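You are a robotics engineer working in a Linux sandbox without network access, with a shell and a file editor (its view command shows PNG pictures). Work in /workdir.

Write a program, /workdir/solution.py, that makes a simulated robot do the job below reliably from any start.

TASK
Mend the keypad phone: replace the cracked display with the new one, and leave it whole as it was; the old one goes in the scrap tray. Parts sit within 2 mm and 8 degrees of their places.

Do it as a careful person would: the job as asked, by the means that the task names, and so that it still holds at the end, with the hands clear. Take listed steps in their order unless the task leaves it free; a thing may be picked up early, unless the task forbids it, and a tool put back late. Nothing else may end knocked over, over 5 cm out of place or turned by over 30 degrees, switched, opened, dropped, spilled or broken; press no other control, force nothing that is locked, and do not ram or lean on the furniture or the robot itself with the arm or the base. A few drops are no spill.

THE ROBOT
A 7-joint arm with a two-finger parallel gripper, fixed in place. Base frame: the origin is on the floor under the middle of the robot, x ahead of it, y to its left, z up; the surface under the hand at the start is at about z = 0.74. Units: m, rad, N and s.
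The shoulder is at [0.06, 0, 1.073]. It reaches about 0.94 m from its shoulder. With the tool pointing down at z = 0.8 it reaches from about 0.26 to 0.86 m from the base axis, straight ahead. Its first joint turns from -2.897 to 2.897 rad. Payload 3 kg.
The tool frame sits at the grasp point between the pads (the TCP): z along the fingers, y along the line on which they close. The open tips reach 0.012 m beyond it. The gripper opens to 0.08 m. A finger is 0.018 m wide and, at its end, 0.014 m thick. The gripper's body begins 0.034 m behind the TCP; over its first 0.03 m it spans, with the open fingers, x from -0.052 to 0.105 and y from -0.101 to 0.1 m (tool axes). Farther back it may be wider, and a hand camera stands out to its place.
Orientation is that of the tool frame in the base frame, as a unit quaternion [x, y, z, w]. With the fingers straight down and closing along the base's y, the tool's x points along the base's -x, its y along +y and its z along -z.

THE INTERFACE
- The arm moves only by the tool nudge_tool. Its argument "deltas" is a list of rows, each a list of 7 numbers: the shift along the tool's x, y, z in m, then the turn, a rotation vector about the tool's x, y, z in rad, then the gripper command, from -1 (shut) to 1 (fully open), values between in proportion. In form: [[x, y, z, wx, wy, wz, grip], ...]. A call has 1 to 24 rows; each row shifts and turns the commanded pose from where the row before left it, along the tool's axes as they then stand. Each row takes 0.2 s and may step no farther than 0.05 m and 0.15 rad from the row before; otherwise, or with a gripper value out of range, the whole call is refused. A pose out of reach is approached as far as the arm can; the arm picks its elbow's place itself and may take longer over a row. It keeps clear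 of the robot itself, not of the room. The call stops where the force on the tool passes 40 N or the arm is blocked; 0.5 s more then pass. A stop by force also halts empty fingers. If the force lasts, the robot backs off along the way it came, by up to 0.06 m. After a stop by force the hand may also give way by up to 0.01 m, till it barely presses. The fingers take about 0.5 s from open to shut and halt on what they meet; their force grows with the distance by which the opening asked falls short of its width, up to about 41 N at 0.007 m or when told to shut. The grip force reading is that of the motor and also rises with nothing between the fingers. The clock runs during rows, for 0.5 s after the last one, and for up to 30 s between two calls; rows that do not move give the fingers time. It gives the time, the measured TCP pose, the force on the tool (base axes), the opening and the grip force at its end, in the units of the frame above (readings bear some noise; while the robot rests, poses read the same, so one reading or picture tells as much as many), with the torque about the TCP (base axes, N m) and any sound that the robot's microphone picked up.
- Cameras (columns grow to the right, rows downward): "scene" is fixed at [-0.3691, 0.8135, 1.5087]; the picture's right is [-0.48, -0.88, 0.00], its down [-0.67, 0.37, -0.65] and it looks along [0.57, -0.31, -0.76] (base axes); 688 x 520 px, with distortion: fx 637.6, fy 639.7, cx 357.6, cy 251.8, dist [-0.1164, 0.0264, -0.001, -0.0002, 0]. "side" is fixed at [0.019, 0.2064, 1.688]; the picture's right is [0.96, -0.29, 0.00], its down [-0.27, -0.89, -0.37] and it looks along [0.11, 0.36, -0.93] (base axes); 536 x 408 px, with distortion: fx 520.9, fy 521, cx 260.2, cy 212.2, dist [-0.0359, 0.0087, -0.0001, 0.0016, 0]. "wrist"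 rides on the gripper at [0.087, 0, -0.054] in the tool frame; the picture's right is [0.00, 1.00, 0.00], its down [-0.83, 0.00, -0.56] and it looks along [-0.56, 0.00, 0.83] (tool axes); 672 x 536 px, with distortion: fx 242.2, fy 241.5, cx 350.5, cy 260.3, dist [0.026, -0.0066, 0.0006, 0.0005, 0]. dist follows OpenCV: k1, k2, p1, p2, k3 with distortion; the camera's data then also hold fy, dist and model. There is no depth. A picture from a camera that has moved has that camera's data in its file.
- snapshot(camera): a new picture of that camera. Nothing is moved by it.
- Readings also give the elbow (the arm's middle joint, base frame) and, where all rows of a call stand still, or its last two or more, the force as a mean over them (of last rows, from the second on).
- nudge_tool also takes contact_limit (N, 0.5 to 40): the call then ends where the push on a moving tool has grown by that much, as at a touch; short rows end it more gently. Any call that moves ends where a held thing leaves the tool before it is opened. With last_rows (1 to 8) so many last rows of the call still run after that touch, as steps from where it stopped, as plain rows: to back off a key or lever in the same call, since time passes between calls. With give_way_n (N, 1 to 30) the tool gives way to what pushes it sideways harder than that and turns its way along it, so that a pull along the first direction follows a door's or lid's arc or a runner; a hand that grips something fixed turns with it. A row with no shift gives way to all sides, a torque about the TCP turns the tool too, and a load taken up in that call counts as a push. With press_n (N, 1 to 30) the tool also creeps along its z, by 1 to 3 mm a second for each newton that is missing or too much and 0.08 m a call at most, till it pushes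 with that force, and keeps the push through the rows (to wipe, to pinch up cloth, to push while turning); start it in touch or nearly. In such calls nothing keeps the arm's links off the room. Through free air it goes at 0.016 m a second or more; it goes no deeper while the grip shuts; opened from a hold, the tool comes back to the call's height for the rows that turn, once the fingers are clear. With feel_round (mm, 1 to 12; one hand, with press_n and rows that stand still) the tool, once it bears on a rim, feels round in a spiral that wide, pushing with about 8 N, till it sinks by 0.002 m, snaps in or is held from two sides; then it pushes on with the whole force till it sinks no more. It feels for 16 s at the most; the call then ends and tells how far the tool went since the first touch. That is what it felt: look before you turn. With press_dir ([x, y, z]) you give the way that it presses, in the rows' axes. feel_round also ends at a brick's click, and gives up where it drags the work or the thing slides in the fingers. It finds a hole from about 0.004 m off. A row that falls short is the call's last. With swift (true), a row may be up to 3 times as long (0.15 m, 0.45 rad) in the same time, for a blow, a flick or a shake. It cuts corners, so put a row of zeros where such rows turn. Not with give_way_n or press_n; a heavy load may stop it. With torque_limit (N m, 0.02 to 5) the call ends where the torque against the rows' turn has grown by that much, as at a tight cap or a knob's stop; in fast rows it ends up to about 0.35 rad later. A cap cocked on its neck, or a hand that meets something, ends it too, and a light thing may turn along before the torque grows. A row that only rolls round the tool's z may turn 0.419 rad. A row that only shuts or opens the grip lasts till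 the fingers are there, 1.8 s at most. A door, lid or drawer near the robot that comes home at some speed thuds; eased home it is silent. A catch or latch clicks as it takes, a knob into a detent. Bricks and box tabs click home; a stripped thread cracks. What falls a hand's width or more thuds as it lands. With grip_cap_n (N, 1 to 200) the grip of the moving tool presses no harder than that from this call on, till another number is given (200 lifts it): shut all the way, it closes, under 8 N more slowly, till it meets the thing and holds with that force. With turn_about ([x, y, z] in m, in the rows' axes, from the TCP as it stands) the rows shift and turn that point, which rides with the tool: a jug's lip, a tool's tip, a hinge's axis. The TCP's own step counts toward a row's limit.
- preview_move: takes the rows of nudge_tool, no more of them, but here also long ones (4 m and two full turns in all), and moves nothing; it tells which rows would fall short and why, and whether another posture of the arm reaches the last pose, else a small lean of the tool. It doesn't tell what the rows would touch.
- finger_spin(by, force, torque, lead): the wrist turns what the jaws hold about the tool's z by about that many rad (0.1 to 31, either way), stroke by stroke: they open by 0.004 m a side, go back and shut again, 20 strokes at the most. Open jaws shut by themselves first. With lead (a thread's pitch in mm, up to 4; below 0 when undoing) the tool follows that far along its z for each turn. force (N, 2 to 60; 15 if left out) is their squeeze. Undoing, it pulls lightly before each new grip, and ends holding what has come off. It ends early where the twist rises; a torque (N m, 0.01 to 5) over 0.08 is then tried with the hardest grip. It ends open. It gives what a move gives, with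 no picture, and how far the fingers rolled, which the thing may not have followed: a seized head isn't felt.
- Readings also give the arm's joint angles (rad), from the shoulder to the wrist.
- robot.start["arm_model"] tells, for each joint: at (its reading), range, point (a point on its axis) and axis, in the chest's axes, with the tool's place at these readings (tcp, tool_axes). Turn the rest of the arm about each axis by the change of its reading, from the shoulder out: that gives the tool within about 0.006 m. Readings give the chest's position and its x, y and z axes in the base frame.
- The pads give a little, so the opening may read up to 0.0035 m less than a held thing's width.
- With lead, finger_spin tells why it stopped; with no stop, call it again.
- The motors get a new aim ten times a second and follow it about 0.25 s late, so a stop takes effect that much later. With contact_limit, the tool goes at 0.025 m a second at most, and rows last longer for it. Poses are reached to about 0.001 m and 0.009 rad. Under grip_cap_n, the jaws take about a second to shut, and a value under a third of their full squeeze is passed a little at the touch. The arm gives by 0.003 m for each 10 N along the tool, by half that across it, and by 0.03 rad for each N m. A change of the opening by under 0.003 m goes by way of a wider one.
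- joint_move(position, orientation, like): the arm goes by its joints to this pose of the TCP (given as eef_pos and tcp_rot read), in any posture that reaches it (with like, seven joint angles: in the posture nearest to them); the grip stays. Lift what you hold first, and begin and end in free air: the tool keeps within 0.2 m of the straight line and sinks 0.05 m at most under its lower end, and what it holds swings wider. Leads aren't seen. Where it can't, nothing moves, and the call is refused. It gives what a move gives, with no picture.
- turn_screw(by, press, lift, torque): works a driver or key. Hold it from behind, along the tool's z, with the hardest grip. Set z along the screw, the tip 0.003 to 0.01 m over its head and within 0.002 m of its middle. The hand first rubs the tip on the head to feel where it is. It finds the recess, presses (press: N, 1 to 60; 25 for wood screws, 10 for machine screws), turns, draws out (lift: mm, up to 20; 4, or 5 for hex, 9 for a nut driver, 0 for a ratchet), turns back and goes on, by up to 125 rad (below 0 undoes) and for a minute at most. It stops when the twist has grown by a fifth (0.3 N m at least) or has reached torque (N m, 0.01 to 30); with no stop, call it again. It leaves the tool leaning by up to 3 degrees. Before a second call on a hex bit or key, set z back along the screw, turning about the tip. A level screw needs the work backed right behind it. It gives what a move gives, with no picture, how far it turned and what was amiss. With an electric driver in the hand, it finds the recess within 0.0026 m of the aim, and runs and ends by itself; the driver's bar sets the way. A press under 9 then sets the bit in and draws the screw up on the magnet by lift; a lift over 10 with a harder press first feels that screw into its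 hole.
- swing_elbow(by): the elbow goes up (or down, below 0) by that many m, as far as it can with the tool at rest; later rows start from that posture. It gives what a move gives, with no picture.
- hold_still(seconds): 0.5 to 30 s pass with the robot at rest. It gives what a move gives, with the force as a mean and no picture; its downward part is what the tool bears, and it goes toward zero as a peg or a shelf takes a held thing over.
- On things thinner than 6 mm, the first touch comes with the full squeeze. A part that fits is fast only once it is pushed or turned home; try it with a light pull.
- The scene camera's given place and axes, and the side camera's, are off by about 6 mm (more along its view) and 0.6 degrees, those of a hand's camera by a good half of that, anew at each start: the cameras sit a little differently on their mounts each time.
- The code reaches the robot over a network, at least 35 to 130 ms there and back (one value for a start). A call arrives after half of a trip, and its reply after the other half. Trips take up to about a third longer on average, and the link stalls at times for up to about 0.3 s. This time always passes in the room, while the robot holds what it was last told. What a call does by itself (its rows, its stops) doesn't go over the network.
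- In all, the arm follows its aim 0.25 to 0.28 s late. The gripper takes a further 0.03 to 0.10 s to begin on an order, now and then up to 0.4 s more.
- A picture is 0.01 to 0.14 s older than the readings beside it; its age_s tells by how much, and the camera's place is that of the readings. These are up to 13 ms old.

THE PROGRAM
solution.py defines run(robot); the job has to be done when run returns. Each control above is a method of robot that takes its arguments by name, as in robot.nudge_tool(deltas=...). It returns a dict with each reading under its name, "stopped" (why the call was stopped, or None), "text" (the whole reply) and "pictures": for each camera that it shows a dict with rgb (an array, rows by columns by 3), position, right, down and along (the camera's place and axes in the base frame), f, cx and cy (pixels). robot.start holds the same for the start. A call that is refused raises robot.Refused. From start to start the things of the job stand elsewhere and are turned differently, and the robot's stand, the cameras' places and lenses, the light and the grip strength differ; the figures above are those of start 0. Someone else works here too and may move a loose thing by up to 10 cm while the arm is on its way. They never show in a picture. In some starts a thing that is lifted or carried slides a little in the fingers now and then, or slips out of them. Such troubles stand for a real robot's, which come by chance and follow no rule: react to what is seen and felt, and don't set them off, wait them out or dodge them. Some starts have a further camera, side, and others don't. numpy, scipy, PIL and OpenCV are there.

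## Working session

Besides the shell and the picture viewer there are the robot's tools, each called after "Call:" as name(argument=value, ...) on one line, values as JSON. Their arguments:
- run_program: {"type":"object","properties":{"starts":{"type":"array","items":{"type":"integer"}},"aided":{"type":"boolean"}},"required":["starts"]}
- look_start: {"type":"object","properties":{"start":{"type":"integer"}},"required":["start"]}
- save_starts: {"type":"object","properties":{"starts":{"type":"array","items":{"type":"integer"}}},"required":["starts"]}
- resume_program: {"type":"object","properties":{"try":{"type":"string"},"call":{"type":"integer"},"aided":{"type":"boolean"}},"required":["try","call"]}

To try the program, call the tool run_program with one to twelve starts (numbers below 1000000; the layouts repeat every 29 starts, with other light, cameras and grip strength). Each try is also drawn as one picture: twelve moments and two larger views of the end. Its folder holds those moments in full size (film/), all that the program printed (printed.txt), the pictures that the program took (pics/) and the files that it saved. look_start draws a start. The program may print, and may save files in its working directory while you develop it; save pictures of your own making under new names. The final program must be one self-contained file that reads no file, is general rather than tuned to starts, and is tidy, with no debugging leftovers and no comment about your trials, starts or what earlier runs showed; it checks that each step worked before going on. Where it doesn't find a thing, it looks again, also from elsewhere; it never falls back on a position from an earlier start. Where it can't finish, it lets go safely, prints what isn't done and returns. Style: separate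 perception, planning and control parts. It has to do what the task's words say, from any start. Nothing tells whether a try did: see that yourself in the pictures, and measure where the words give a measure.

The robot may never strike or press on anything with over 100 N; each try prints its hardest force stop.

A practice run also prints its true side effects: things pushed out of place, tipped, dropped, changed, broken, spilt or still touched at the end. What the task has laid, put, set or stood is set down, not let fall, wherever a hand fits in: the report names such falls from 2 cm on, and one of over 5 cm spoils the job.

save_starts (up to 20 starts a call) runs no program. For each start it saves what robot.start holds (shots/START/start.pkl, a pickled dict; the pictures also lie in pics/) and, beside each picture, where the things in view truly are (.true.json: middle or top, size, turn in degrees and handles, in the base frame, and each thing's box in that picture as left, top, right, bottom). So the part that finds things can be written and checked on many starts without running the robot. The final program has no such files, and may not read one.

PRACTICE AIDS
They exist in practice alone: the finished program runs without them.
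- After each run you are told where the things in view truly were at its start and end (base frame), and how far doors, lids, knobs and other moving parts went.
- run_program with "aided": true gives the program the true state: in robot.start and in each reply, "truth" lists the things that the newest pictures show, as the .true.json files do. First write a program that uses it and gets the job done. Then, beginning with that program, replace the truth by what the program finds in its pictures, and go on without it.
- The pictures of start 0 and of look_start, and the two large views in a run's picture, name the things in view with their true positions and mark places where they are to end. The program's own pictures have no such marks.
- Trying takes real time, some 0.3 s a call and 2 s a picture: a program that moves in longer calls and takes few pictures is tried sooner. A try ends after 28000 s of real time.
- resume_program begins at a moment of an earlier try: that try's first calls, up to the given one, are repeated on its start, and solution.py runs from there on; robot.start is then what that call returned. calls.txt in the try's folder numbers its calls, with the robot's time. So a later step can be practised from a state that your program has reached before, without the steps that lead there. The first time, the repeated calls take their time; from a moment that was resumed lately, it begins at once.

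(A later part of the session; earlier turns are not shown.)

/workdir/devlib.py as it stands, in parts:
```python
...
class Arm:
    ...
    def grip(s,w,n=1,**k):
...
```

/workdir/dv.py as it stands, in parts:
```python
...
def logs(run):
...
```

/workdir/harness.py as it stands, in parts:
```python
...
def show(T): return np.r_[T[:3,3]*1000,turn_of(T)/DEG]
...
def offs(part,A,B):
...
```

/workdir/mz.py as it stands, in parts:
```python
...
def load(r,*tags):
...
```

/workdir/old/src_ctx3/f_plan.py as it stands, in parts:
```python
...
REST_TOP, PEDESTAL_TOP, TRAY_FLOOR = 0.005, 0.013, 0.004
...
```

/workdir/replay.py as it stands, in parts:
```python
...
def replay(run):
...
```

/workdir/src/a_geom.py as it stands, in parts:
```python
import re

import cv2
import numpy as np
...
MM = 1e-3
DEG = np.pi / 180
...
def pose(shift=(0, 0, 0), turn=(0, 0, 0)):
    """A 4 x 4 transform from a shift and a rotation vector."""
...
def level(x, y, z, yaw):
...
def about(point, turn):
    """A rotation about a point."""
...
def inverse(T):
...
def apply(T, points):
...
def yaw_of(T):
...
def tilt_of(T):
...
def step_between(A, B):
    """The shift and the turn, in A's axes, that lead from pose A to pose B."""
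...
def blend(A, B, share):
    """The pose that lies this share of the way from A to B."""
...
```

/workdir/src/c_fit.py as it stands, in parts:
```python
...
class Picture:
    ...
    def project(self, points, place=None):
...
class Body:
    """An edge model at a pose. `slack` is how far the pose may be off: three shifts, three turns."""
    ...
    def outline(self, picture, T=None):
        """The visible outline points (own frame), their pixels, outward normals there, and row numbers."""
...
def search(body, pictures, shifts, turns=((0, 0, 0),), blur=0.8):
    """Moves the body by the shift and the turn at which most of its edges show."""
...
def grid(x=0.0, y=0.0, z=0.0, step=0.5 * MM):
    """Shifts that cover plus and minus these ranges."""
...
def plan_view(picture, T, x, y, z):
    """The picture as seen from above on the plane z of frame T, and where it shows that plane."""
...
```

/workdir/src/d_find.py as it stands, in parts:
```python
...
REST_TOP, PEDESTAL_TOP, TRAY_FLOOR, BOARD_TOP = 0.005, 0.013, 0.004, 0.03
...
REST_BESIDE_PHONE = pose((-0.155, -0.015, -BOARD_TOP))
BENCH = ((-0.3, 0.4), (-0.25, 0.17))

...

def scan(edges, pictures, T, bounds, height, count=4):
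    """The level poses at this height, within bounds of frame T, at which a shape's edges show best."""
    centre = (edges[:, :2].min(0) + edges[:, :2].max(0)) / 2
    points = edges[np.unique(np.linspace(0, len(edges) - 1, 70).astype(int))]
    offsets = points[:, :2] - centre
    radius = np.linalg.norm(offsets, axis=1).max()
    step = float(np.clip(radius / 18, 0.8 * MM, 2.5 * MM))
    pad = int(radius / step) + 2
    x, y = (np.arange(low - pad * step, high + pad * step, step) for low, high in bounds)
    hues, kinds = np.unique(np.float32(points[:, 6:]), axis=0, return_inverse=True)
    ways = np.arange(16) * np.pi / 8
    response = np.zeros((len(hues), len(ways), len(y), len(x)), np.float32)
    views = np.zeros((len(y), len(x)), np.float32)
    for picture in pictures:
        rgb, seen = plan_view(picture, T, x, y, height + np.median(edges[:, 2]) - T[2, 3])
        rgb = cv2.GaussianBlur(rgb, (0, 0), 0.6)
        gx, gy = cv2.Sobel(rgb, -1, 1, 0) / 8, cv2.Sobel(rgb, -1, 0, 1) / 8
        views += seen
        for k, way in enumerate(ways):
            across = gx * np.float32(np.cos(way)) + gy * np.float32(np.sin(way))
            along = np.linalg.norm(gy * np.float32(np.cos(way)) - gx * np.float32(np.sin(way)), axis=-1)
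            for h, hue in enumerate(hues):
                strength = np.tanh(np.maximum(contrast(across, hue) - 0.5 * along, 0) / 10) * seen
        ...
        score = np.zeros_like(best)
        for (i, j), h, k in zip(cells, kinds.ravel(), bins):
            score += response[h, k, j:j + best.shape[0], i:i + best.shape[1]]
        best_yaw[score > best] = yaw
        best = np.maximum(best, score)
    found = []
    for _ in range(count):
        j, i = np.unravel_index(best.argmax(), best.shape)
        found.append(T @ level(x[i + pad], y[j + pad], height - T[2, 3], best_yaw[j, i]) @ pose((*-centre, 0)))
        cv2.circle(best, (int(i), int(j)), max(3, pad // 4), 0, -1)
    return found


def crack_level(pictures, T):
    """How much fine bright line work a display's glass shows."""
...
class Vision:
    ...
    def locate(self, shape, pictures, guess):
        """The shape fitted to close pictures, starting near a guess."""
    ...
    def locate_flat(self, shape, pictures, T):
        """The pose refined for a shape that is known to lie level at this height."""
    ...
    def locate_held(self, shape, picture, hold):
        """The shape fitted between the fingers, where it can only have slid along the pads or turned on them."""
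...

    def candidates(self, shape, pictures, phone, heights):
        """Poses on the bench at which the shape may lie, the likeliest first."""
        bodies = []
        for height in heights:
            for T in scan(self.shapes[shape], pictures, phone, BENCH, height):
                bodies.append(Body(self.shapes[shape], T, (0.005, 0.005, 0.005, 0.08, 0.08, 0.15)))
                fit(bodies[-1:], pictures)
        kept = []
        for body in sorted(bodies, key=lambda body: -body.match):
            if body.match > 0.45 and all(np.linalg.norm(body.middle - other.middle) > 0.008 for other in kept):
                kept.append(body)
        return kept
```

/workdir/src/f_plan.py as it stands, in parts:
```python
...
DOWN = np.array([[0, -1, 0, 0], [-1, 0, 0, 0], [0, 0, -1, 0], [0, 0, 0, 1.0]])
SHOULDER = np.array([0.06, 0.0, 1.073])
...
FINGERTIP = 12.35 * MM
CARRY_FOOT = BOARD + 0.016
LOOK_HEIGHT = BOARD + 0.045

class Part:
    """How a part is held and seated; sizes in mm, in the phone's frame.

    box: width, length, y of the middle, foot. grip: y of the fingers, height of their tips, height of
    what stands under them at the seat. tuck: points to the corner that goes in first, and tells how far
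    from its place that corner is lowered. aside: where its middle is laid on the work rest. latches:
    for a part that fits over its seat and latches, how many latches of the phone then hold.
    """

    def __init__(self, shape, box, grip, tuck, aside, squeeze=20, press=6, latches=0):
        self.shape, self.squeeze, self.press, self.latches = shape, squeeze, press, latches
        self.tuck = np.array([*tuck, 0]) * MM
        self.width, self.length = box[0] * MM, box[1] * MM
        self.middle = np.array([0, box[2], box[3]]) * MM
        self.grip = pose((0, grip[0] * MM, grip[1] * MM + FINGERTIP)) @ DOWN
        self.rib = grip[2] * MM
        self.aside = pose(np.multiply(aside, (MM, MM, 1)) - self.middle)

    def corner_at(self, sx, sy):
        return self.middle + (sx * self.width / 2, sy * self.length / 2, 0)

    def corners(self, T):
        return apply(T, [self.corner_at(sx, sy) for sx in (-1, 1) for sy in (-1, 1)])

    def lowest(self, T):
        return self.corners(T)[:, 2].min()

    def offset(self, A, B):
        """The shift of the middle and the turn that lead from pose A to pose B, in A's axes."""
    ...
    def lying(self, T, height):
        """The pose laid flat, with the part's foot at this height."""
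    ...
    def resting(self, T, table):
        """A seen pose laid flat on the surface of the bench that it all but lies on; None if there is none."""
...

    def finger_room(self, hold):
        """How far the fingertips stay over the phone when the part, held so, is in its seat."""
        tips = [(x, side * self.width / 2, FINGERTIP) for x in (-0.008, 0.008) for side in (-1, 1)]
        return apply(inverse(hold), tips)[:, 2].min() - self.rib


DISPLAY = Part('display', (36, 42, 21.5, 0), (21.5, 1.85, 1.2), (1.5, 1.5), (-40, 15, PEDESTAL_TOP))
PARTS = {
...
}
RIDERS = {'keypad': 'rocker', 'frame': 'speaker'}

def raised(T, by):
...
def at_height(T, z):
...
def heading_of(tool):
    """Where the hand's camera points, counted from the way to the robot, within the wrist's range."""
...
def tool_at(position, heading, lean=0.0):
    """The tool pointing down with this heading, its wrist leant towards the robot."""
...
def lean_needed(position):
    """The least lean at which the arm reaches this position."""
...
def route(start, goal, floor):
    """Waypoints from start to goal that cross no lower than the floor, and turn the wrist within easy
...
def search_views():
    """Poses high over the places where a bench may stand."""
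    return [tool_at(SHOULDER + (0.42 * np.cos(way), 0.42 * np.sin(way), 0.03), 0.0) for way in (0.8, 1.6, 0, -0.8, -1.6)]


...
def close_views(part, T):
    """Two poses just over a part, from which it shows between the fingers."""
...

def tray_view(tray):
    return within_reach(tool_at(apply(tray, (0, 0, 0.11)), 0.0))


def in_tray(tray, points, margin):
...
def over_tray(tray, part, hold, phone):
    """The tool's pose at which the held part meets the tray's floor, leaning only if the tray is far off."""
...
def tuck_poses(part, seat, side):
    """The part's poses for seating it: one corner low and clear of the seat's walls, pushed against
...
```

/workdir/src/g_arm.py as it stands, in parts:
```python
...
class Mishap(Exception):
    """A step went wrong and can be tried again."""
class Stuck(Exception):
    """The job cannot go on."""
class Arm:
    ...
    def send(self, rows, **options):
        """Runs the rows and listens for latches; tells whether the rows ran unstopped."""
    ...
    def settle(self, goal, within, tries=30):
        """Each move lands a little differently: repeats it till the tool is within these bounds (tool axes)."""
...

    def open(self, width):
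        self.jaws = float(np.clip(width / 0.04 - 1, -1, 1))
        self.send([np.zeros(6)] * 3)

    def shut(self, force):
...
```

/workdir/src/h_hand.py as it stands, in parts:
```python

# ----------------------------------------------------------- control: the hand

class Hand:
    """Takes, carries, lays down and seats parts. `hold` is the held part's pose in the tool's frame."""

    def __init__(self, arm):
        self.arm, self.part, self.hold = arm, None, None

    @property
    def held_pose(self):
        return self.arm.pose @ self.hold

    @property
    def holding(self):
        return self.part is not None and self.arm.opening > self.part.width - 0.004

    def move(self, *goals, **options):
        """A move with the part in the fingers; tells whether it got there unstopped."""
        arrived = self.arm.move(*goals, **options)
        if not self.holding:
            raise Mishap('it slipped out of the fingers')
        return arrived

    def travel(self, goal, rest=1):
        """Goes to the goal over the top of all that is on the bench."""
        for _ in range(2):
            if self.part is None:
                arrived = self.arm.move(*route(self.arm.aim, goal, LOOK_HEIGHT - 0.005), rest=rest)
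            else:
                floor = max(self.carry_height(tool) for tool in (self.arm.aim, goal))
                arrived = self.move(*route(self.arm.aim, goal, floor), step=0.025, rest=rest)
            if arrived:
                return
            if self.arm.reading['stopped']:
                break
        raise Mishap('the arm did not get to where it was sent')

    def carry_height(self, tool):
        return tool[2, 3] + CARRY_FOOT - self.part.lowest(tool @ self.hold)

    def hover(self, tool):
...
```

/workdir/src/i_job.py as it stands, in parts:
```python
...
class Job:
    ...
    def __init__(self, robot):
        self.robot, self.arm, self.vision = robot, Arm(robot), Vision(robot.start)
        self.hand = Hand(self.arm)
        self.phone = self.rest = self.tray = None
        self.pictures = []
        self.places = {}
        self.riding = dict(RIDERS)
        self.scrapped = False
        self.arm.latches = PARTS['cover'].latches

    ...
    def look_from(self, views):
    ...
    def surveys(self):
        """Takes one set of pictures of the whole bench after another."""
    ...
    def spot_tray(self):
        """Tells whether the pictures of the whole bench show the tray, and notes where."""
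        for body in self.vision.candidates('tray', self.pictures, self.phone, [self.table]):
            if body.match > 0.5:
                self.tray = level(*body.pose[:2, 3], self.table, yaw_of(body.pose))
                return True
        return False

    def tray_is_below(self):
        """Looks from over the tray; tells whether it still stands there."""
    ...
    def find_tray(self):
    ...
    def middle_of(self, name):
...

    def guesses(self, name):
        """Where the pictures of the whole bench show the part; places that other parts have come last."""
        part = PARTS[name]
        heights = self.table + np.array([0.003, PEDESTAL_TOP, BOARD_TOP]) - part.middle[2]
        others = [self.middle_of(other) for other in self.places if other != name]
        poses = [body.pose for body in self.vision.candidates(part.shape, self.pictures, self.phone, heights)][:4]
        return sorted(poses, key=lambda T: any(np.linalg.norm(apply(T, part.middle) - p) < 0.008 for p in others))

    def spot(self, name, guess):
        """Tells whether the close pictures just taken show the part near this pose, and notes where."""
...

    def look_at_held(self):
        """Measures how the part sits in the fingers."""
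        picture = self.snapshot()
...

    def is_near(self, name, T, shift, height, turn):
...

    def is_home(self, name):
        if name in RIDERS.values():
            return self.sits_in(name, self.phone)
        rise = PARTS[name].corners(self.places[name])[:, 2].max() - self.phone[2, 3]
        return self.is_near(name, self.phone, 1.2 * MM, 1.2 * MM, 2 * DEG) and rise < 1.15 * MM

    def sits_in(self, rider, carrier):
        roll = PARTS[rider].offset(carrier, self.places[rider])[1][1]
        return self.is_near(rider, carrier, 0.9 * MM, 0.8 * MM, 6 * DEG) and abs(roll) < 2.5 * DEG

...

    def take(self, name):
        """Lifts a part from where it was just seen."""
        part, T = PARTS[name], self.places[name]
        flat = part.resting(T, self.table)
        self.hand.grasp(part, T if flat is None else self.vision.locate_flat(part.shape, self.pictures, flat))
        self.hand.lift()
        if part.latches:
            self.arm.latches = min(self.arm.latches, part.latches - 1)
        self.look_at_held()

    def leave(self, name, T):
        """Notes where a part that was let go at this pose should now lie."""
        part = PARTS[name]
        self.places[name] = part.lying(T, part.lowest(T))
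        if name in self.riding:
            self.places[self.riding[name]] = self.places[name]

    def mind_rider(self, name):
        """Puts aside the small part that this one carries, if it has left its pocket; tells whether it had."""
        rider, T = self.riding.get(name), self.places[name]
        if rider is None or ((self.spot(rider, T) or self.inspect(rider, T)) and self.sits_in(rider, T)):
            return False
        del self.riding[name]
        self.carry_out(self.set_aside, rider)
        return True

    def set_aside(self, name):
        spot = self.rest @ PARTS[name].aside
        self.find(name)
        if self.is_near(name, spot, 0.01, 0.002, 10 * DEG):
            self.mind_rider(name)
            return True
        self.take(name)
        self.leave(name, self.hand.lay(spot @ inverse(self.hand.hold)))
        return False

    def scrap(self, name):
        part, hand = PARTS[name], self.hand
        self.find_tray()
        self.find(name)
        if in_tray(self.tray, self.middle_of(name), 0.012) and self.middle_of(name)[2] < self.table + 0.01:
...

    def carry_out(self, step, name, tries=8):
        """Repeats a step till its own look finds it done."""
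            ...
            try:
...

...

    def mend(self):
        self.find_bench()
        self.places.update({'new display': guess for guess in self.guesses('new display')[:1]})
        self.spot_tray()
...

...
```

View /workdir/v/a.png

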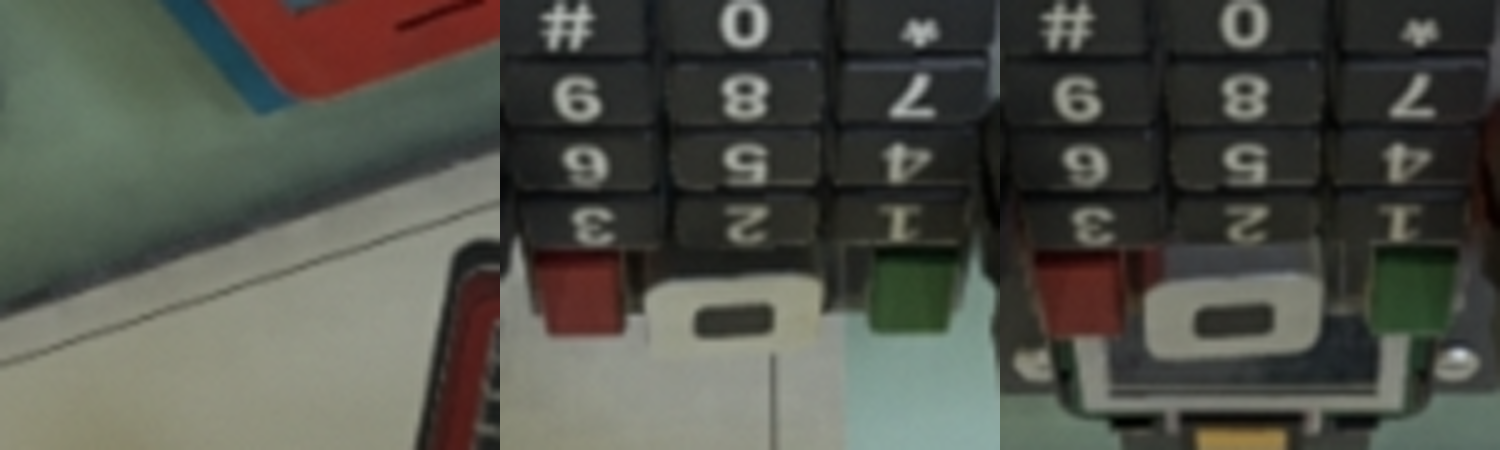

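```bash
cd /workdir; cat runs/024_start43/pics/295_wrist.json; echo; python - <<'E'
from replay import *
V,P,ph,rest=replay('024_start43')
p=P[295]; print(show(p.tool)); p.opening=0.039
T=p.tool@inverse(PARTS['keypad'].grip); print(show(T)); b=Body(V.shapes['keypad'],T,np.zeros(6)); print(len(b.outline(p)[0]), p.project(apply(T,[[0,-0.03,0.008]])))
E
```

```text
{"position": [0.2737, 0.4411, 0.8547], "right": [-1.0, -0.0004, -0.0044], "down": [-0.0028, 0.824, 0.5666], "along": [0.0033, 0.5666, -0.824], "f": 242.2, "cx": 350.5, "cy": 260.3, "fy": 241.5, "dist": [0.026, -0.0066, 0.0006, 0.0005, 0], "model": "radial", "age_s": 0.013}
[ 181.36  365.2   829.12 -127.04  126.85   -0.02]
[181.41 392.79 814.07   0.32  -0.34   0.09]
0 [[ 205279.68 -184467.6 ]]
```

```bash
cd /workdir; sed -i "/S=dict(S,pictures/d" replay.py; python - <<'E'
from replay import *
V,P,ph,rest=replay('024_start43')
def rid(V,p,sh,r):
    k=V.locate_held(sh,p,inverse(PARTS[sh].grip))
    b=Body(V.shapes[r],k.pose,(0.002,0.002,0.0001,0.01,0.01,0.05)); search(b,[p],grid(2*MM,5*MM)); fit([b],[p],(3,2,2))
    return np.r_[offs(PARTS[r],k.pose,b.pose)[[0,1,5]],k.match,b.match]
for n in (295,297):
    p=P[n]; p.opening=0.039; print(n,rid(V,p,'keypad','rocker'))
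for d in sorted(glob.glob('runs/02[13]_*')):
    V,P,st=logs(d[5:])
    out=[]
    for p in P:
        if 'keypad' in p.tag and abs(p.opening-0.039)<0.001: out.append(rid(V,p,'keypad','rocker')[[0,1,2,4]])
    print(d[5:],*out)
E
```

```text
295 [0.99 0.1  0.18 0.82 0.78]
297 [1.08 0.21 0.08 0.83 0.91]
021_start10 [-0.15 -0.24 -0.12  0.98] [-0.12 -0.43 -0.04  0.98] [-0.13 -0.38 -0.07  0.93]
021_start11 [ 0.03 -0.19  0.03  0.85] [-0.24 -0.4  -0.09  0.72] [-0.21 -0.42  0.01  0.89] [-0.19 -0.42  0.08  0.87]
021_start12 [ 0.3  -0.61  0.19  0.93] [ 0.32 -0.58 -0.05  1.  ] [ 0.33 -0.52 -0.28  0.89]
021_start13 [ 0.04 -0.26 -0.15  0.85] [ 0.05 -0.4  -0.14  0.93] [ 0.   -0.3  -0.07  0.87] [ 0.13 -0.17  0.16  0.87] [ 0.11 -0.16  0.2   0.85]
021_start2 [ 0.1  -0.41 -0.15  0.93] [-0.19 -0.44 -0.21  0.7 ] [-0.12 -0.42 -0.33  0.91]
021_start25 [ 0.18 -0.58  0.25  1.  ] [ 0.14 -0.54 -0.13  0.74] [ 0.09 -0.58  0.29  1.  ]
021_start28 [ 0.03 -0.14  0.15  0.78] [-0.06 -0.51  0.    0.59] [-0.06 -0.5  -0.09  0.83]
021_start4 [-0.4  -0.41  0.14  1.  ] [-0.41 -0.01  0.06  0.74] [-0.35 -0.26 -0.06  1.  ] [-0.33 -0.29  0.04  1.  ] [-0.34 -0.27  0.02  1.  ] [-0.17 -0.22 -0.09  1.  ] [-0.18 -0.21 -0.13  1.  ] [-0.02 -0.07 -0.    1.  ] [ 0.02 -0.06 -0.05  1.  ] [ 0.09 -0.12 -0.08  1.  ] [ 0.09 -0.12 -0.1   1.  ] [ 0.11 -0.27 -0.03  1.  ] [ 0.09 -0.26 -0.02  1.  ] [ 0.38 -0.77  0.24  1.  ] [ 0.37 -0.81  0.23  1.  ] [ 0.43 -0.46 -0.09  1.  ] [ 0.43 -0.48 -0.05  1.  ]
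021_start6 [-0.03 -0.24  0.3   0.83] [-0.06 -0.77  0.19  0.87] [-0.11 -0.6  -0.04  0.93]
021_start7 [-0.1  -0.25 -0.03  0.83] [ 0.03 -0.42 -0.02  0.52] [-0.02 -0.39 -0.04  0.83]
021_start8 [ 0.17 -0.11  0.03  0.85] [ 0.19 -0.25 -0.01  1.  ] [ 0.22  0.04 -0.14  0.85]
021_start9 [-0.27 -0.47  0.03  1.  ] [-0.08 -0.44  0.07  0.87] [-0.12 -0.43 -0.06  0.89]
023_start10 [-0.05 -0.42 -0.16  0.89] [-0.24 -0.5   0.11  0.98] [-0.27 -0.5   0.18  0.93]
023_start23 [ 0.05 -0.23 -0.35  0.96] [ 0.32 -0.33 -0.16  0.7 ] [ 0.31 -0.37 -0.13  0.93]
023_start4 [ 0.04 -0.34 -0.03  1.  ] [-0.21 -0.3  -0.05  0.74] [-0.14 -0.51  0.07  1.  ] [-0.19 -0.27  0.75  1.  ] [-0.21 -0.27  0.7   1.  ]
023_start9 [ 0.02 -0.37  0.11  1.  ] [ 0.22 -0.18  0.02  0.74] [ 0.21 -0.29 -0.08  0.89]
```

```bash
cd /workdir; python - <<'E'
import glob,pickle,json,numpy as np
for d in sorted(glob.glob('runs/0[12]*')):
    try: L=pickle.load(open(d+'/log.pkl','rb'))
    except Exception: continue
    s=int(d.split('start')[1]); T0={}
    for f in glob.glob(f'shots/{s}/pics/*.true.json'):
        for t in json.load(open(f))['things']:
            if 'centre' in t: T0[t['name']]=t
    out={}
    for l in L:
        for t in l.get('truth') or []:
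            n=t['name']
            if n in('scrap tray','work rest','display rest','new display') and 'centre' in t:
                if n=='new display' and ('install' in l['tag'] or 'make' in l['tag']): continue
                T0.setdefault(n,t)
                out[n]=max(out.get(n,0),np.linalg.norm(np.subtract(t['centre'],T0[n]['centre']))*1000)
    big={k:round(v) for k,v in out.items() if v>3}
    if big: print(d,big)
names={}
for f in glob.glob('shots/*/pics/*.true.json'):
    for t in json.load(open(f))['things']: names.setdefault(t['name'],t)
for n,t in names.items(): print(n,{k:v for k,v in t.items() if k not in('name','box')})
E
grep -B3 -A3 "slipped\|thud" runs/023_start4/moves.txt | head; sed -n '/^22[6-9]\|^23[0-6]/p' runs/023_start4/moves.txt | cut -c1-220
```

```text
runs/011_start0 {'new display': 175}
runs/012_start0 {'new display': 175}
runs/013_start0 {'new display': 172}
runs/014_start0 {'new display': 172}
runs/016_start0 {'new display': 172}
runs/020_start28 {'new display': 23}
runs/021_start9 {'display rest': 4}
new display {'centre': [0.656, 0.428, 0.755], 'size': [0.036, 0.042, 0.004], 'yaw': 33.0, 'tilt': 0, 'foot_top_z': [0.753, 0.757]}
keypad {'centre': [0.47, 0.472, 0.774], 'size': [0.04, 0.049, 0.008], 'yaw': 0.0, 'tilt': 0, 'foot_top_z': [0.77, 0.778]}
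menu rocker {'centre': [0.47, 0.488, 0.777], 'size': [0.015, 0.012, 0.005], 'yaw': 0.0, 'tilt': 0, 'foot_top_z': [0.775, 0.78]}
display frame {'centre': [0.47, 0.524, 0.773], 'size': [0.039, 0.06, 0.005], 'yaw': 0.0, 'tilt': 0, 'foot_top_z': [0.77, 0.775]}
front cover {'centre': [0.47, 0.5, 0.774], 'size': [0.05, 0.116, 0.008], 'yaw': 0.0, 'tilt': 0, 'foot_top_z': [0.77, 0.778]}
cracked display {'centre': [0.47, 0.521, 0.772], 'size': [0.036, 0.042, 0.004], 'yaw': 0.0, 'tilt': 0, 'foot_top_z': [0.77, 0.774]}
scrap {'top': [0.587, 0.567, 0.744], 'size': [0.104, 0.094], 'yaw': 173.0}
work rest {'centre': [0.315, 0.485, 0.75], 'size': [0.15, 0.26, 0.02], 'yaw': 0.0, 'tilt': 0, 'foot_top_z': [0.74, 0.759]}
thumb nut {'centre': [0.157, 0.429, 0.752], 'size': [0.027, 0.027, 0.014], 'yaw': 180.0, 'tilt': 0, 'foot_top_z': [0.745, 0.759]}
nylon washer {'centre': [0.112, 0.381, 0.755], 'size': [0.02, 0.02, 0.004], 'yaw': 0.0, 'tilt': 0, 'foot_top_z': [0.753, 0.757]}
fittings board {'centre': [0.1, 0.48, 0.746], 'size': [0.15, 0.27, 0.013], 'yaw': 0.0, 'tilt': 0, 'foot_top_z': [0.74, 0.753]}
corner block {'centre': [0.049, 0.379, 0.753], 'size': [0.029, 0.029, 0.017], 'yaw': 0.0, 'tilt': 0, 'foot_top_z': [0.745, 0.762]}
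pressure plate {'centre': [-0.015, 0.45, 0.756], 'size': [0.212, 0.094, 0.032], 'yaw': 0.0, 'tilt': 0, 'foot_top_z': [0.74, 0.772]}
display rest {'centre': [0.646, 0.466, 0.746], 'size': [0.07, 0.08, 0.013], 'yaw': -1.0, 'tilt': 0, 'foot_top_z': [0.74, 0.753]}
scrap tray {'centre': [0.425, 0.605, 0.751], 'size': [0.11, 0.1, 0.022], 'yaw': 0.0, 'tilt': 0, 'foot_top_z': [0.74, 0.762]}
keypad phone leaflet {'centre': [0.464, 0.793, 0.873], 'size': [0.42, 0.193, 0.265], 'yaw': 1.0, 'tilt': 0, 'foot_top_z': [0.74, 1.005]}
226 install keypad 4 d [0. 0. 0.] {'grip_cap_n': 20} [375.3 526.6 768.1] [0.708, -0.706, -0.001, 0.0] [-0.18, 0.03, -0.08] 0.0388  
227 install keypad 7 d [-0. -0. -6.]  [375.6 527.5 774.9] [0.708, -0.706, -0.001, 0.0] [0.8, 0.2, -0.4] 0.0388  
228 install keypad 7 d [ -0.   -0.  -26.9]  [375.5 527.5 802.2] [0.708, -0.706, -0.001, 0.0] [0.0, -0.34, -0.1] 0.0388  
230 install keypad 11 d [ 106.3 -194.9    0.3]  [571.6 421.5 802.2] [0.708, -0.707, 0.002, -0.002] [0.34, -0.41, 0.18] 0.0388  
232 install keypad 3 d [0.3 1.7 7.4]  [569.7 421.3 794.7] [-0.705, 0.709, 0.023, -0.001] [0.7, -0.6, -0.3] 0.0388  
233 install keypad 2 d [0.1 0.1 3.1]  [568.7 421.3 791.7] [-0.705, 0.709, 0.023, -0.001] [0.6, -0.7, -0.2] 0.0388  
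234 install keypad 2 d [-0.4 -0.3 -0.5]  [568.8 421.3 791.8] [-0.705, 0.709, 0.023, -0.001] [1.3, 0.6, 0.1] 0.0388  
235 install keypad 15 d [ 0.5 -0.3  8.4] {'contact_limit': 1.5} [569.  422.2 789.3] [-0.705, 0.709, 0.022, -0.001] [-0.6, 0.1, -0.3] 0.0352 stopped in row 7: the force on the tool changed by as much a 
236 recover keypad 2 d [ -0.7   0.7 -20.6]  [567.8 422.  809.6] [-0.705, 0.709, 0.022, -0.001] [0.4, -0.7, 0.4] 0.0352  
```

```bash
cd /workdir; python - <<'E'
# ---------------- planning
p='src/f_plan.py'; s=open(p).read()
a=s.index('class Part:'); b=s.index('    def corner_at(')
s=s[:a]+'''class Part:
    """How a part is held and seated; sizes in mm, in the phone's frame.

    box: width, length, y of the middle, foot, top. grip: y of the fingers, height of their tips, height
    of what stands under them at the seat. aside: where its middle is laid on the work rest. tuck: points
    to the corner that goes in first, and tells how far from its place that corner is lowered. play: how
    far off it may look in its seat. latches: for a part that fits over its seat and latches, how many
    latches of the phone then hold.
    """

    def __init__(self, shape, box, grip, aside, tuck=(0, 0), squeeze=20, press=6, play=1.2, latches=0):
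        self.shape, self.squeeze, self.press, self.play, self.latches = shape, squeeze, press, play * MM, latches
        self.tuck = np.array([*tuck, 0]) * MM
        self.width, self.length = box[0] * MM, box[1] * MM
        self.middle, self.top = (np.array([0, box[2], z]) * MM for z in box[3:])
        self.grip = pose((0, grip[0] * MM, grip[1] * MM + FINGERTIP)) @ DOWN
        self.rib = grip[2] * MM
        self.aside = pose(np.multiply(aside, (MM, MM, 1)) - self.middle)

'''+s[b:]
a=s.index("DISPLAY = Part("); b=s.index("RIDERS = {")
s=s[:a]+'''DISPLAY = Part('display', (36, 42, 21.5, 0, 4.2), (21.5, 1.85, 1.2), (-40, 15, PEDESTAL_TOP), (1.5, 1.5))
PARTS = {
    'cover': Part('cover', (50, 116, 0, 0, 8), (0, 1.55, 0), (35, 55, PEDESTAL_TOP), (1, 1), 35, 12, latches=2),
    'keypad': Part('keypad', (40, 48.8, -27.5, 0, 8.4), (-27.5, 2.85, 1.8), (-40, 92, PEDESTAL_TOP), (1.5, -0.6)),
    'rocker': Part('rocker', (14.8, 11.7, -11.5, 5, 9.9), (-11.5, 6.6, 8.4), (35, -60, PEDESTAL_TOP), squeeze=10),
    'frame': Part('frame', (39.4, 46, 22, 0, 5.2), (22, 1.55, 0), (0, -95, REST_TOP), (1.5, 1.5), press=12, latches=1),
    'speaker': Part('speaker', (16, 8, 49.5, 2, 6.4), (55.5, 3.6, 1.9), (-40, -60, PEDESTAL_TOP), squeeze=10, play=0.8),
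    'old display': DISPLAY,
    'new display': DISPLAY,
}
'''+s[b:]
s=s.replace('''def tray_view(tray):''','''def rescue_grips(part, T, spot):
    """Tool poses and widths for moving a part that lies anyhow to a spot: across either of its axes,
    with the tool as upright as it can be. The grip that needs the least sideways lean comes first."""
    middle, grips = apply(T, part.middle), []
    lean = lean_needed(middle + (0, 0, FINGERTIP))
    down = tool_at(middle, 0.0, lean)[:3, 2]
    tips = middle + T[:3, 2] * 1.6 * MM + (0, 0, 0.008 * np.sin(lean))

    def awkwardness(tool):
        return max(abs(heading_of(P) - 0.6) for P in (tool, spot @ inverse(T) @ tool)) - 6 * tool[2, 0]

    for y, width in ((T[:3, 0], part.width), (T[:3, 1], part.length)):
        z = down - (down @ y) * y
        z /= np.linalg.norm(z)
        tool = pose(tips - z * FINGERTIP)
        tool[:3, :3] = np.c_[np.cross(y, z), y, z]
        if width < 0.07:
            grips.append((abs(down @ y), min(tool, tool @ level(0, 0, 0, np.pi), key=awkwardness), width))
    return [grip[1:] for grip in sorted(grips, key=lambda grip: grip[0])]


def laying(part, hold, spot, most=12 * DEG):
    """The tool's pose that lays the held part on a spot as flat as a slight lean of the tool allows."""
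    tool = spot @ inverse(hold)
    upright = level(*tool[:3, 3], yaw_of(tool @ DOWN)) @ DOWN
    tool = blend(upright, tool, most / max(most, tilt_of(tool @ DOWN)))
    held = part.lying(tool @ hold, part.lowest(tool @ hold))
    return pose(apply(spot, part.middle) - apply(held, part.middle)) @ tool


def on_top(part, T):
    """The tool's pose with the fingertips on the middle of the part."""
    return level(*apply(T, part.top) + (0, 0, FINGERTIP), yaw_of(T)) @ DOWN


def ring(tool, radius):
    """Poses that go once round this one, with a slight twist, and back to it."""
    return [tool @ pose((radius * np.cos(a), radius * np.sin(a), 0), (0, 0, 0.01 * np.sin(2 * a)))
            for a in np.arange(8) * np.pi / 4] + [tool]


def tray_view(tray):''')
s=s.replace("""    return [tool_at(SHOULDER + (0.42 * np.cos(way), 0.42 * np.sin(way), 0.03), 0.0) for way in (0.8, 1.6, 0, -0.8, -1.6)]
""","""    ways = (0.8, 1.6, 0, -0.8, -1.6)
    return [tool_at(SHOULDER + (0.42 * np.cos(way), 0.42 * np.sin(way), 0.03), 0.0) for way in ways]
""")
open(p,'w').write(s)

# ---------------- hand
open('src/h_hand.py','w').write('''

# ----------------------------------------------------------- control: the hand

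class Hand:
    """Takes, carries, lays down and seats parts.

    `hold` is the held part's pose in the tool's frame, and `width` is its width between the pads.
    """

    def __init__(self, arm):
        self.arm, self.part, self.hold, self.width = arm, None, None, None

    @property
    def held_pose(self):
        return self.arm.pose @ self.hold

    def move(self, *goals, **options):
        """A move that minds the part in the fingers; tells whether it got there unstopped."""
        arrived = self.arm.move(*goals, **options)
        if self.part is not None and self.arm.opening < self.width - 0.003:
            raise Mishap('it slipped in the fingers')
        return arrived

    def clear_height(self, tool):
        """The height at which the tool, turned so, passes over all that is on the bench."""
        if self.part is None:
            return LOOK_HEIGHT - 0.005
        return tool[2, 3] + CARRY_FOOT - self.part.lowest(tool @ self.hold)

    def travel(self, goal, rest=1):
        """Goes to the goal over the top of all that is on the bench."""
        for _ in range(2):
            floor = max(self.clear_height(tool) for tool in (self.arm.aim, goal))
            if self.move(*route(self.arm.aim, goal, floor), step=0.04 if self.part is None else 0.025, rest=rest):
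                return
            if self.arm.reading['stopped']:
                break
        raise Mishap('the arm did not get to where it was sent')

    def hover(self, tool):
        """Goes to over this pose."""
        self.travel(at_height(tool, self.clear_height(tool)), rest=2)

    def descend(self, goal, limit, step=0.003):
        """Comes down on the goal from above; tells whether it met nothing that pushed harder than the limit."""
        over = at_height(goal, max(self.clear_height(goal), goal[2, 3]))
        if np.abs(step_between(self.arm.aim, over)).max() > 0.0005:
            self.travel(over)
        return self.move(goal, step=step, contact_limit=limit)

    def touch(self, tool, push):
        """Brings the fingertips down on what is at about this pose, and presses on it."""
        if self.descend(raised(tool, 0.004), 2, step=0.002):
            self.move(raised(tool, -0.004), step=0.0008, contact_limit=1.5, rest=0)
        self.move(self.arm.aim, rest=6, press_n=push)

    def slide(self, goals, push, **options):
        """Goes through the goals sideways while pressing down."""
        self.move(*(at_height(goal, self.arm.aim[2, 3]) for goal in goals), press_n=push, **options)

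    def withdraw(self):
        self.arm.move(at_height(self.arm.aim, max(self.arm.aim[2, 3], LOOK_HEIGHT - 0.005)), step=0.012, rest=0)

    # With empty fingers

    def feel(self, spot):
        """The height of the surface at this spot."""
        self.arm.shut(10)
        self.touch(raised(spot @ DOWN, FINGERTIP), 2)
        height = self.arm.pose[2, 3] - FINGERTIP
        self.withdraw()
        self.arm.open(0.08)
        return height

    def rub_in(self, part, T, seat):
        """Slides a small part that lies on the rim of its pocket into it, under the shut fingers."""
        home = on_top(part, seat)
        self.arm.shut(10)
        self.touch(on_top(part, T), 1.2)
        self.slide([home] + ring(home, 0.9 * MM), 1.2, step=0.0006, turn=0.04, rest=3)
        self.withdraw()
        self.arm.open(0.04)

    def press_home(self, part, seat):
        """Presses on both long sides of a part that lies in its seat."""
        self.arm.open(part.width - 0.007)
        self.touch(on_top(part, seat), 2)
        self.move(self.arm.aim, rest=8, press_n=part.press)
        self.move(self.arm.aim, rest=5, press_n=2)
        self.withdraw()

    def grasp(self, part, T, grip, width):
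        """Shuts twice: the first time centres the part, which may tip it; the second takes it level."""
        arm = self.arm
        arm.open(width + 0.006)
        if not self.descend(grip, 4):
            raise Mishap('something is in the way of the fingers')
        arm.settle(grip, (1.2 * MM, 0.3 * MM, 0.4 * MM))
        arm.shut(4)
        arm.open(width + 0.004)
        for force in (4, part.squeeze):
            arm.shut(force)
            if not -2 * MM < arm.opening - width < 1.0 * MM:
                arm.open(width + 0.006)
                raise Mishap('the fingers did not close on its sides')
        miss = (inverse(arm.pose) @ grip)[:3, 3]
        self.part, self.hold, self.width = part, pose(miss * (1, 0, 1)) @ inverse(grip) @ T, arm.opening

    # With a part

    def lift(self):
        self.move(raised(self.arm.aim, 0.006), step=0.001)
        self.move(at_height(self.arm.aim, max(self.clear_height(self.arm.aim), self.arm.aim[2, 3])), step=0.006, rest=2)

    def lay(self, goal):
        """Lowers the tool to about this pose, till the part touches, and lets go; gives the part's pose."""
        if self.descend(raised(goal, 0.003), 2, step=0.002):
            if self.move(raised(goal, -0.004), step=0.0007, contact_limit=2, rest=0):
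                self.move(at_height(goal, TABLE + FINGERTIP - 0.002), step=0.001, contact_limit=2, rest=0)
        return self.release()

    def lay_on(self, spot):
        return self.lay(laying(self.part, self.hold, spot))

    def put_down(self, spot):
        """Lays what is still held on this spot or else right below; gives the pose at which it left the fingers."""
        for far in (True, False):
            self.arm.wait(1)
            self.width = self.arm.opening
            if self.width > 0.003:
                with suppress(Mishap):
                    return self.lay_on(spot) if far else self.lay(raised(self.arm.aim, -0.01))
        return self.release()

    def tuck(self, seat, side):
        """Seats the part by feel; tells whether it went down to its seat and, if it has to, latched."""
        arm, part = self.arm, self.part
        clear, pushed, flat, home = (T @ inverse(self.hold) for T in tuck_poses(part, seat, side))
        light = 2.5
        if not self.descend(raised(clear, 0.005), 4):
            return False
        arm.settle(raised(clear, 0.005), (0.6 * MM, 0.6 * MM, MM))
        arm.snapped = False
        self.move(raised(clear, -0.003), step=0.0006, contact_limit=1.5, rest=0)
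        self.move(arm.aim, rest=3, press_n=light)
        self.slide([pushed], light, step=0.0006, rest=3)
        self.slide([flat], light, turn=0.008, rest=4)
        self.slide([home], part.press, step=0.0004, rest=6)
        if not self.is_down(seat):
            self.slide(ring(home, 0.8 * MM), light, step=0.0005, rest=2)
            self.slide([home], part.press, rest=6)
        return self.is_down(seat)

    def is_down(self, seat):
        return self.arm.snapped if self.part.latches else self.part.offset(seat, self.held_pose)[0][2] < 0.7 * MM

    def release(self):
        """Eases off, opens and rises; gives the pose at which the part was left."""
        arm, T = self.arm, self.held_pose
        if arm.force[2] > 3.5:
            arm.move(arm.aim, rest=5, press_n=2)
        arm.open(max(self.width, 0.02 if self.width < 0.003 else 0) + 0.007)
        self.part = None
        self.withdraw()
        return T
''')
p='src/h_hand.py'; s=open(p).read()
s=s.replace("arm.open(max(self.width, 0.02 if self.width < 0.003 else 0) + 0.007)","arm.open(self.width + 0.007)")
s=s.replace('''            if self.width > 0.003:
                with suppress(Mishap):
                    return self.lay_on(spot) if far else self.lay(raised(self.arm.aim, -0.01))
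        return self.release()''','''            if self.width < 0.003:
                break
            with suppress(Mishap):
                return self.lay_on(spot) if far else self.lay(raised(self.arm.aim, -0.01))
        return self.release()''')
open(p,'w').write(s)
p='src/a_geom.py'; s=open(p).read()
s=s.replace("import re\n","import re\nfrom contextlib import suppress\n",1)
open(p,'w').write(s)
p='src/g_arm.py'; s=open(p).read()
s=s.replace('''    def open(self, width):''','''    def wait(self, seconds):
        self.send([np.zeros(6)] * round(seconds / 0.2))

    def open(self, width):''').replace("        self.send([np.zeros(6)] * 3)\n","        self.wait(0.6)\n")
open(p,'w').write(s)
E
```

```text
(no output)
```

```bash
cd /workdir; python - <<'E'
p='src/h_hand.py'; s=open(p).read()
s=s.replace('''        over = at_height(goal, max(self.clear_height(goal), goal[2, 3]))
        if np.abs(step_between(self.arm.aim, over)).max() > 0.0005:
            self.travel(over)
''','''        self.travel(at_height(goal, max(self.clear_height(goal), goal[2, 3])))
''')
open(p,'w').write(s)

p='src/d_find.py'; s=open(p).read()
s=s.replace('''def scan(edges, pictures, T, bounds, height, count=4):
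    """The level poses at this height, within bounds of frame T, at which a shape's edges show best."""''','''def scan(edges, pictures, T, bounds, count=4):
    """The scores and poses in the plane of frame T, within its bounds, at which a shape's edges show best."""''')
s=s.replace("plan_view(picture, T, x, y, height + np.median(edges[:, 2]) - T[2, 3])","plan_view(picture, T, x, y, np.median(edges[:, 2]))")
s=s.replace("found.append(T @ level(x[i + pad], y[j + pad], height - T[2, 3], best_yaw[j, i]) @ pose((*-centre, 0)))","found.append((best[j, i], T @ level(x[i + pad], y[j + pad], 0, best_yaw[j, i]) @ pose((*-centre, 0))))")
a=s.index("    def candidates(")
s=s[:a]+'''    def candidates(self, shape, pictures, planes, bounds):
        """Poses in or near these planes at which the shape may lie, the likeliest first."""
        finds = [find for plane in planes for find in scan(self.shapes[shape], pictures, plane, bounds)]
        bodies = []
        for _, T in sorted(finds, key=lambda find: -find[0])[:16]:
            bodies.append(Body(self.shapes[shape], T, (0.005, 0.005, 0.005, 0.2, 0.2, 0.15)))
            fit(bodies[-1:], pictures, reaches=(5, 4, 3, 2, 2))
        kept = []
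        for body in sorted(bodies, key=lambda body: -body.match):
            if body.match > 0.45 and all(np.linalg.norm(body.middle - other.middle) > 0.008 for other in kept):
                kept.append(body)
        return kept
'''
s=s.replace("BENCH = ((-0.3, 0.4), (-0.25, 0.17))","BENCH, NEARBY = ((-0.3, 0.4), (-0.25, 0.17)), ((-0.07, 0.07), (-0.07, 0.07))")
open(p,'w').write(s)

p='src/i_job.py'; s=open(p).read()
s=s.replace("self.vision.candidates('tray', self.pictures, self.phone, [self.table])","self.vision.candidates('tray', self.pictures, [at_height(self.phone, self.table)], BENCH)")
a=s.index("    def guesses("); b=s.index("    def look_at_held(")
s=s[:a]+'''    def guesses(self, name, planes, bounds):
        """Where the pictures just taken show the part; places that other parts have come last."""
        part = PARTS[name]
        others = [self.middle_of(other) for other in self.places if other != name]
        poses = [body.pose for body in self.vision.candidates(part.shape, self.pictures, planes, bounds)][:3]
        return sorted(poses, key=lambda T: any(np.linalg.norm(apply(T, part.middle) - p) < 0.008 for p in others))

    def guesses_on_bench(self, name):
        heights = self.table + np.array([0.003, PEDESTAL_TOP, 0.022, BOARD_TOP + 0.002]) - PARTS[name].middle[2]
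        return self.guesses(name, [at_height(self.phone, height) for height in heights], BENCH)

    def guesses_near(self, name, point):
        heights = self.table + np.arange(0.002, 0.042, 0.004) - PARTS[name].middle[2]
        return self.guesses(name, [level(*point[:2], height, 0) for height in heights], NEARBY)

    def spot(self, name, guess):
        """Tells whether the close pictures just taken show the part near this pose, and notes where."""
        part, small = PARTS[name], name in RIDERS.values()
        body = self.vision.locate(part.shape, self.pictures, guess)
        if body.match < (0.85 if small else 0.65) or body.seen < 0.3:
            return False
        if part is DISPLAY and (crack_level(self.pictures, body.pose) > 7.5) != (name == 'old display'):
            return False
        backwards = small and abs(yaw_of(inverse(self.phone) @ body.pose)) > np.pi / 2
        self.places[name] = body.pose @ about(part.middle, (0, 0, np.pi * backwards))
        return True

    def inspect(self, name, guess):
        self.look_from(close_views(PARTS[name], guess))
        return self.spot(name, guess)

    def look_round(self, name, guess):
        """Looks closely for the part at this pose and, failing that, all round it."""
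        return self.inspect(name, guess) or any(
            self.inspect(name, other) for other in self.guesses_near(name, apply(guess, PARTS[name].middle)))

    def find(self, name):
        if name in self.places and self.look_round(name, self.places[name]):
            return
        for _ in self.surveys():
            if any(self.look_round(name, guess) for guess in self.guesses_on_bench(name)):
                return
        raise Stuck(f'the {name} is not to be seen')

'''+s[b:]
a=s.index("    def is_home("); b=s.index("    # Steps")
s=s[:a]+'''    def is_home(self, name):
        part, T = PARTS[name], self.places[name]
        if name in RIDERS.values():
            roll = part.offset(self.phone, T)[1][1]
            return self.is_near(name, self.phone, part.play, 0.75 * MM, 6 * DEG) and abs(roll) < 2.5 * DEG
        rise = part.corners(T)[:, 2].max() - self.phone[2, 3]
        return self.is_near(name, self.phone, part.play, 1.2 * MM, 2 * DEG) and rise < 1.15 * MM

'''+s[b:]
a=s.index("    def take("); b=s.index("    def carry_out(")
s=s[:a]+'''    def take(self, name):
        """Lifts a part from where it was just seen, and tells whether it is held as it has to be. One that
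        lies too awkwardly for that is moved to the work rest instead."""
        part, T, spot = PARTS[name], self.places[name], self.rest @ PARTS[name].aside
        flat = part.resting(T, self.table)
        if flat is not None:
            T = self.vision.locate_flat(part.shape, self.pictures, flat)
        usual = [(T @ part.grip, part.width)] if part.is_handy(T) else []
        grips = usual + rescue_grips(part, T, spot) + usual
        choice = grips[self.fumbles % len(grips)]
        self.fumbles += 1
        self.hand.grasp(part, T, *choice)
        self.hand.lift()
        self.fumbles = 0
        if part.latches:
            self.arm.latches = min(self.arm.latches, part.latches - 1)
        if not usual or choice is not usual[0]:
            self.leave(name, self.hand.lay_on(spot))
            return False
        self.look_at_held()
        return True

    def leave(self, name, T):
        """Notes where a part that was let go at this pose should now lie."""
        part = PARTS[name]
        self.places[name] = part.lying(T, min(part.lowest(T), self.phone[2, 3] + part.middle[2]))
        if name in self.riding:
            self.places[self.riding[name]] = self.places[name]

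    def mind_rider(self, name):
        """Puts aside the small part that this one carries, if it has left its pocket; tells whether it had."""
        rider, T = self.riding.get(name), self.places[name]
        if rider is None:
            return False
        if (self.spot(rider, T) or self.inspect(rider, T)) and self.is_near(rider, T, 0.003, 0.002, 20 * DEG):
            return False
        del self.riding[name]
        self.carry_out(self.set_aside, rider)
        return True

    def set_aside(self, name):
        spot = self.rest @ PARTS[name].aside
        self.find(name)
        if self.is_near(name, spot, 0.01, 0.002, 10 * DEG):
            self.mind_rider(name)
            return True
        if self.take(name):
            self.leave(name, self.hand.lay_on(spot))
        return False

    def scrap(self, name):
        part, hand = PARTS[name], self.hand
        self.find_tray()
        self.find(name)
        if in_tray(self.tray, self.middle_of(name), 0.012) and self.middle_of(name)[2] < self.table + 0.01:
            return True
        if self.take(name):
            hand.hover(over_tray(self.tray, part, hand.hold, self.phone))
            if not self.tray_is_below():
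                raise Mishap('the scrap tray has left its place')
            self.leave(name, hand.lay(over_tray(self.tray, part, hand.hold, self.phone)))
        return False

    def install(self, name):
        part, hand = PARTS[name], self.hand
        self.find(name)
        if self.is_home(name):
            return True
        if self.mind_rider(name) or not self.take(name):
            return False
        for side in (1, -1):
            hand.hover(self.phone @ inverse(hand.hold))
            self.look_at_held()
            if part.finger_room(hand.hold) < -0.5 * MM:
                raise Mishap('it sits too high in the fingers to be seated')
            if hand.tuck(self.phone, side):
                self.leave(name, hand.release())
                return False
            hand.lift()
        raise Mishap('it does not go into its seat')

    def install_rider(self, name):
        """Lays a small part over its pocket and, if it does not drop in, slides it in."""
        part = PARTS[name]
        self.find(name)
        if self.is_home(name):
            self.riding.update({carrier: rider for carrier, rider in RIDERS.items() if rider == name})
            return True
        if self.is_near(name, self.phone, 0.6 * part.length, 0.0045, 60 * DEG):
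            self.hand.rub_in(part, self.places[name], self.phone)
            self.leave(name, self.phone)
        elif self.take(name):
            self.leave(name, self.hand.lay_on(self.phone))
        return False

    def make_fast(self, name):
        if self.arm.latches >= PARTS[name].latches:
            return True
        self.hand.press_home(PARTS[name], self.phone)
        if name in RIDERS:
            self.carry_out(self.install_rider, RIDERS[name])
        return False

    def recover(self, name):
        """Empties the hand after a mishap."""
        if self.hand.part is not None:
            self.leave(name, self.hand.put_down(self.rest @ PARTS[name].aside))
        self.hand.withdraw()
        self.arm.open(0.05)

'''+s[b:]
a=s.index("    def carry_out("); b=s.index("    def mend(")
s=s[:a]+'''    def carry_out(self, step, name, tries=10):
        """Repeats a step till its own look finds it done."""
        self.fumbles = 0
        for _ in range(tries):
            try:
                if step(name):
                    return
            except Mishap as mishap:
                print(f'The {name}: {mishap}; trying again.')
                self.recover(name)
        raise Stuck(f'the {name} cannot be brought to its place')

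    def open_up(self):
        for name in ('cover', 'keypad', 'frame'):
            self.carry_out(self.set_aside, name)

    def build_up(self):
        self.carry_out(self.install, 'new display')
        for carrier in ('frame', 'keypad'):
            self.carry_out(self.install, carrier)
            self.carry_out(self.install_rider, RIDERS[carrier])
        self.carry_out(self.make_fast, 'frame', tries=3)
        self.carry_out(self.install, 'cover', tries=6)
        self.carry_out(self.make_fast, 'cover', tries=3)
        self.carry_out(self.install_rider, 'rocker')

'''+s[b:]
s=s.replace("self.guesses('new display')[:1]","self.guesses_on_bench('new display')[:1]")
s=s.replace("        self.scrapped = False\n","        self.scrapped, self.fumbles = False, 0\n")
open(p,'w').write(s)

p='src/f_plan.py'; s=open(p).read()
s=s.replace('''    def finger_room(''','''    def is_handy(self, T):
        """Whether the part, lying so, can be taken by its usual grip."""
        grip = T @ self.grip
        return tilt_of(T) < 10 * DEG and lean_needed(grip[:3, 3]) < 0.05 and abs(heading_of(grip) - 0.8) < 2.7

    def finger_room(''')
open(p,'w').write(s)
E
python - <<'E'
import sys; sys.path.insert(0,'/workdir')
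from harness import *
for s in range(29):
    S=pickle.load(open(f'/workdir/shots/{s}/start.pkl','rb'))
    import json
    T={}
    for f in glob.glob(f'/workdir/shots/{s}/pics/*.true.json'):
        for t in json.load(open(f))['things']: T[t['name']]=t
    if 'front cover' not in T: print(s,'-'); continue
    c=T['front cover']; ph=level(*c['centre'][:2],0.77,c['yaw']*DEG); rest=ph@REST_BESIDE_PHONE
    L=[(n,P) for n,p in PARTS.items() for P in (ph,rest@p.aside)]
    o=[(round(lean_needed((P@PARTS[n].grip)[:3,3]),2),round(heading_of(P@PARTS[n].grip),2)) for n,P in L]
    d=T.get('new display')
    if d:
        D=level(*d['centre'][:2],0.753,d['yaw']*DEG)@pose(-DISPLAY.middle); dd=(lean_needed((D@DISPLAY.grip)[:3,3]),round(heading_of(D@DISPLAY.grip),2))
    print(s,max(a for a,b in o),min(b for a,b in o),max(b for a,b in o),dd if d else None,end=' | ')
E
```

```text
0 0.0 -0.25 0.1 (np.float64(0.0), np.float64(0.42)) | 1 0.0 0.45 0.86 (np.float64(0.0), np.float64(0.99)) | 2 0.0 0.02 0.38 (np.float64(0.0), np.float64(0.58)) | 3 0.0 0.36 0.71 (np.float64(0.0), np.float64(1.52)) | 4 0.0 0.54 0.88 (np.float64(0.0), np.float64(1.5)) | 5 0.0 0.54 0.88 (np.float64(0.0), np.float64(1.36)) | 6 0.0 0.54 0.88 (np.float64(0.0), np.float64(1.5)) | 7 0.0 0.47 0.83 (np.float64(0.0), np.float64(0.98)) | 8 0.0 0.43 0.77 (np.float64(0.0), np.float64(1.19)) | 9 0.0 0.4 0.72 (np.float64(0.0), np.float64(1.19)) | 10 0.0 -0.21 0.09 (np.float64(0.0), np.float64(0.63)) | 11 0.0 0.4 0.72 (np.float64(0.0), np.float64(1.5)) | 12 0.0 0.33 0.67 (np.float64(0.0), np.float64(0.68)) | 13 0.0 0.43 0.77 (np.float64(0.0), np.float64(0.48)) | 14 0.0 0.39 0.77 (np.float64(0.0), np.float64(1.22)) | 15 0.0 0.36 0.71 (np.float64(0.0), np.float64(0.48)) | 16 0.0 0.02 0.33 (np.float64(0.0), np.float64(0.05))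 | 17 0.0 0.33 0.67 (np.float64(0.0), np.float64(0.93)) | 18 0.0 0.18 0.54 (np.float64(0.0), np.float64(0.81)) | 19 0.0 0.2 0.58 (np.float64(0.0), np.float64(1.34)) | 20 0.0 0.33 0.67 (np.float64(0.0), np.float64(1.03)) | 21 0.0 0.02 0.38 (np.float64(0.0), np.float64(0.65)) | 22 0.0 0.3 0.71 (np.float64(0.0), np.float64(1.34)) | 23 0.01 0.47 0.77 (np.float64(0.0), np.float64(1.59)) | 24 0.0 -0.07 0.27 (np.float64(0.0), np.float64(0.35)) | 25 0.0 -0.03 0.28 (np.float64(0.0), np.float64(1.13)) | 26 0.0 0.3 0.71 (np.float64(0.0), np.float64(0.56)) | 27 0.0 0.28 0.65 (np.float64(0.0), np.float64(0.73)) | 28 0.0 -0.2 0.12 (np.float64(0.0), np.float64(0.43)) | 
```

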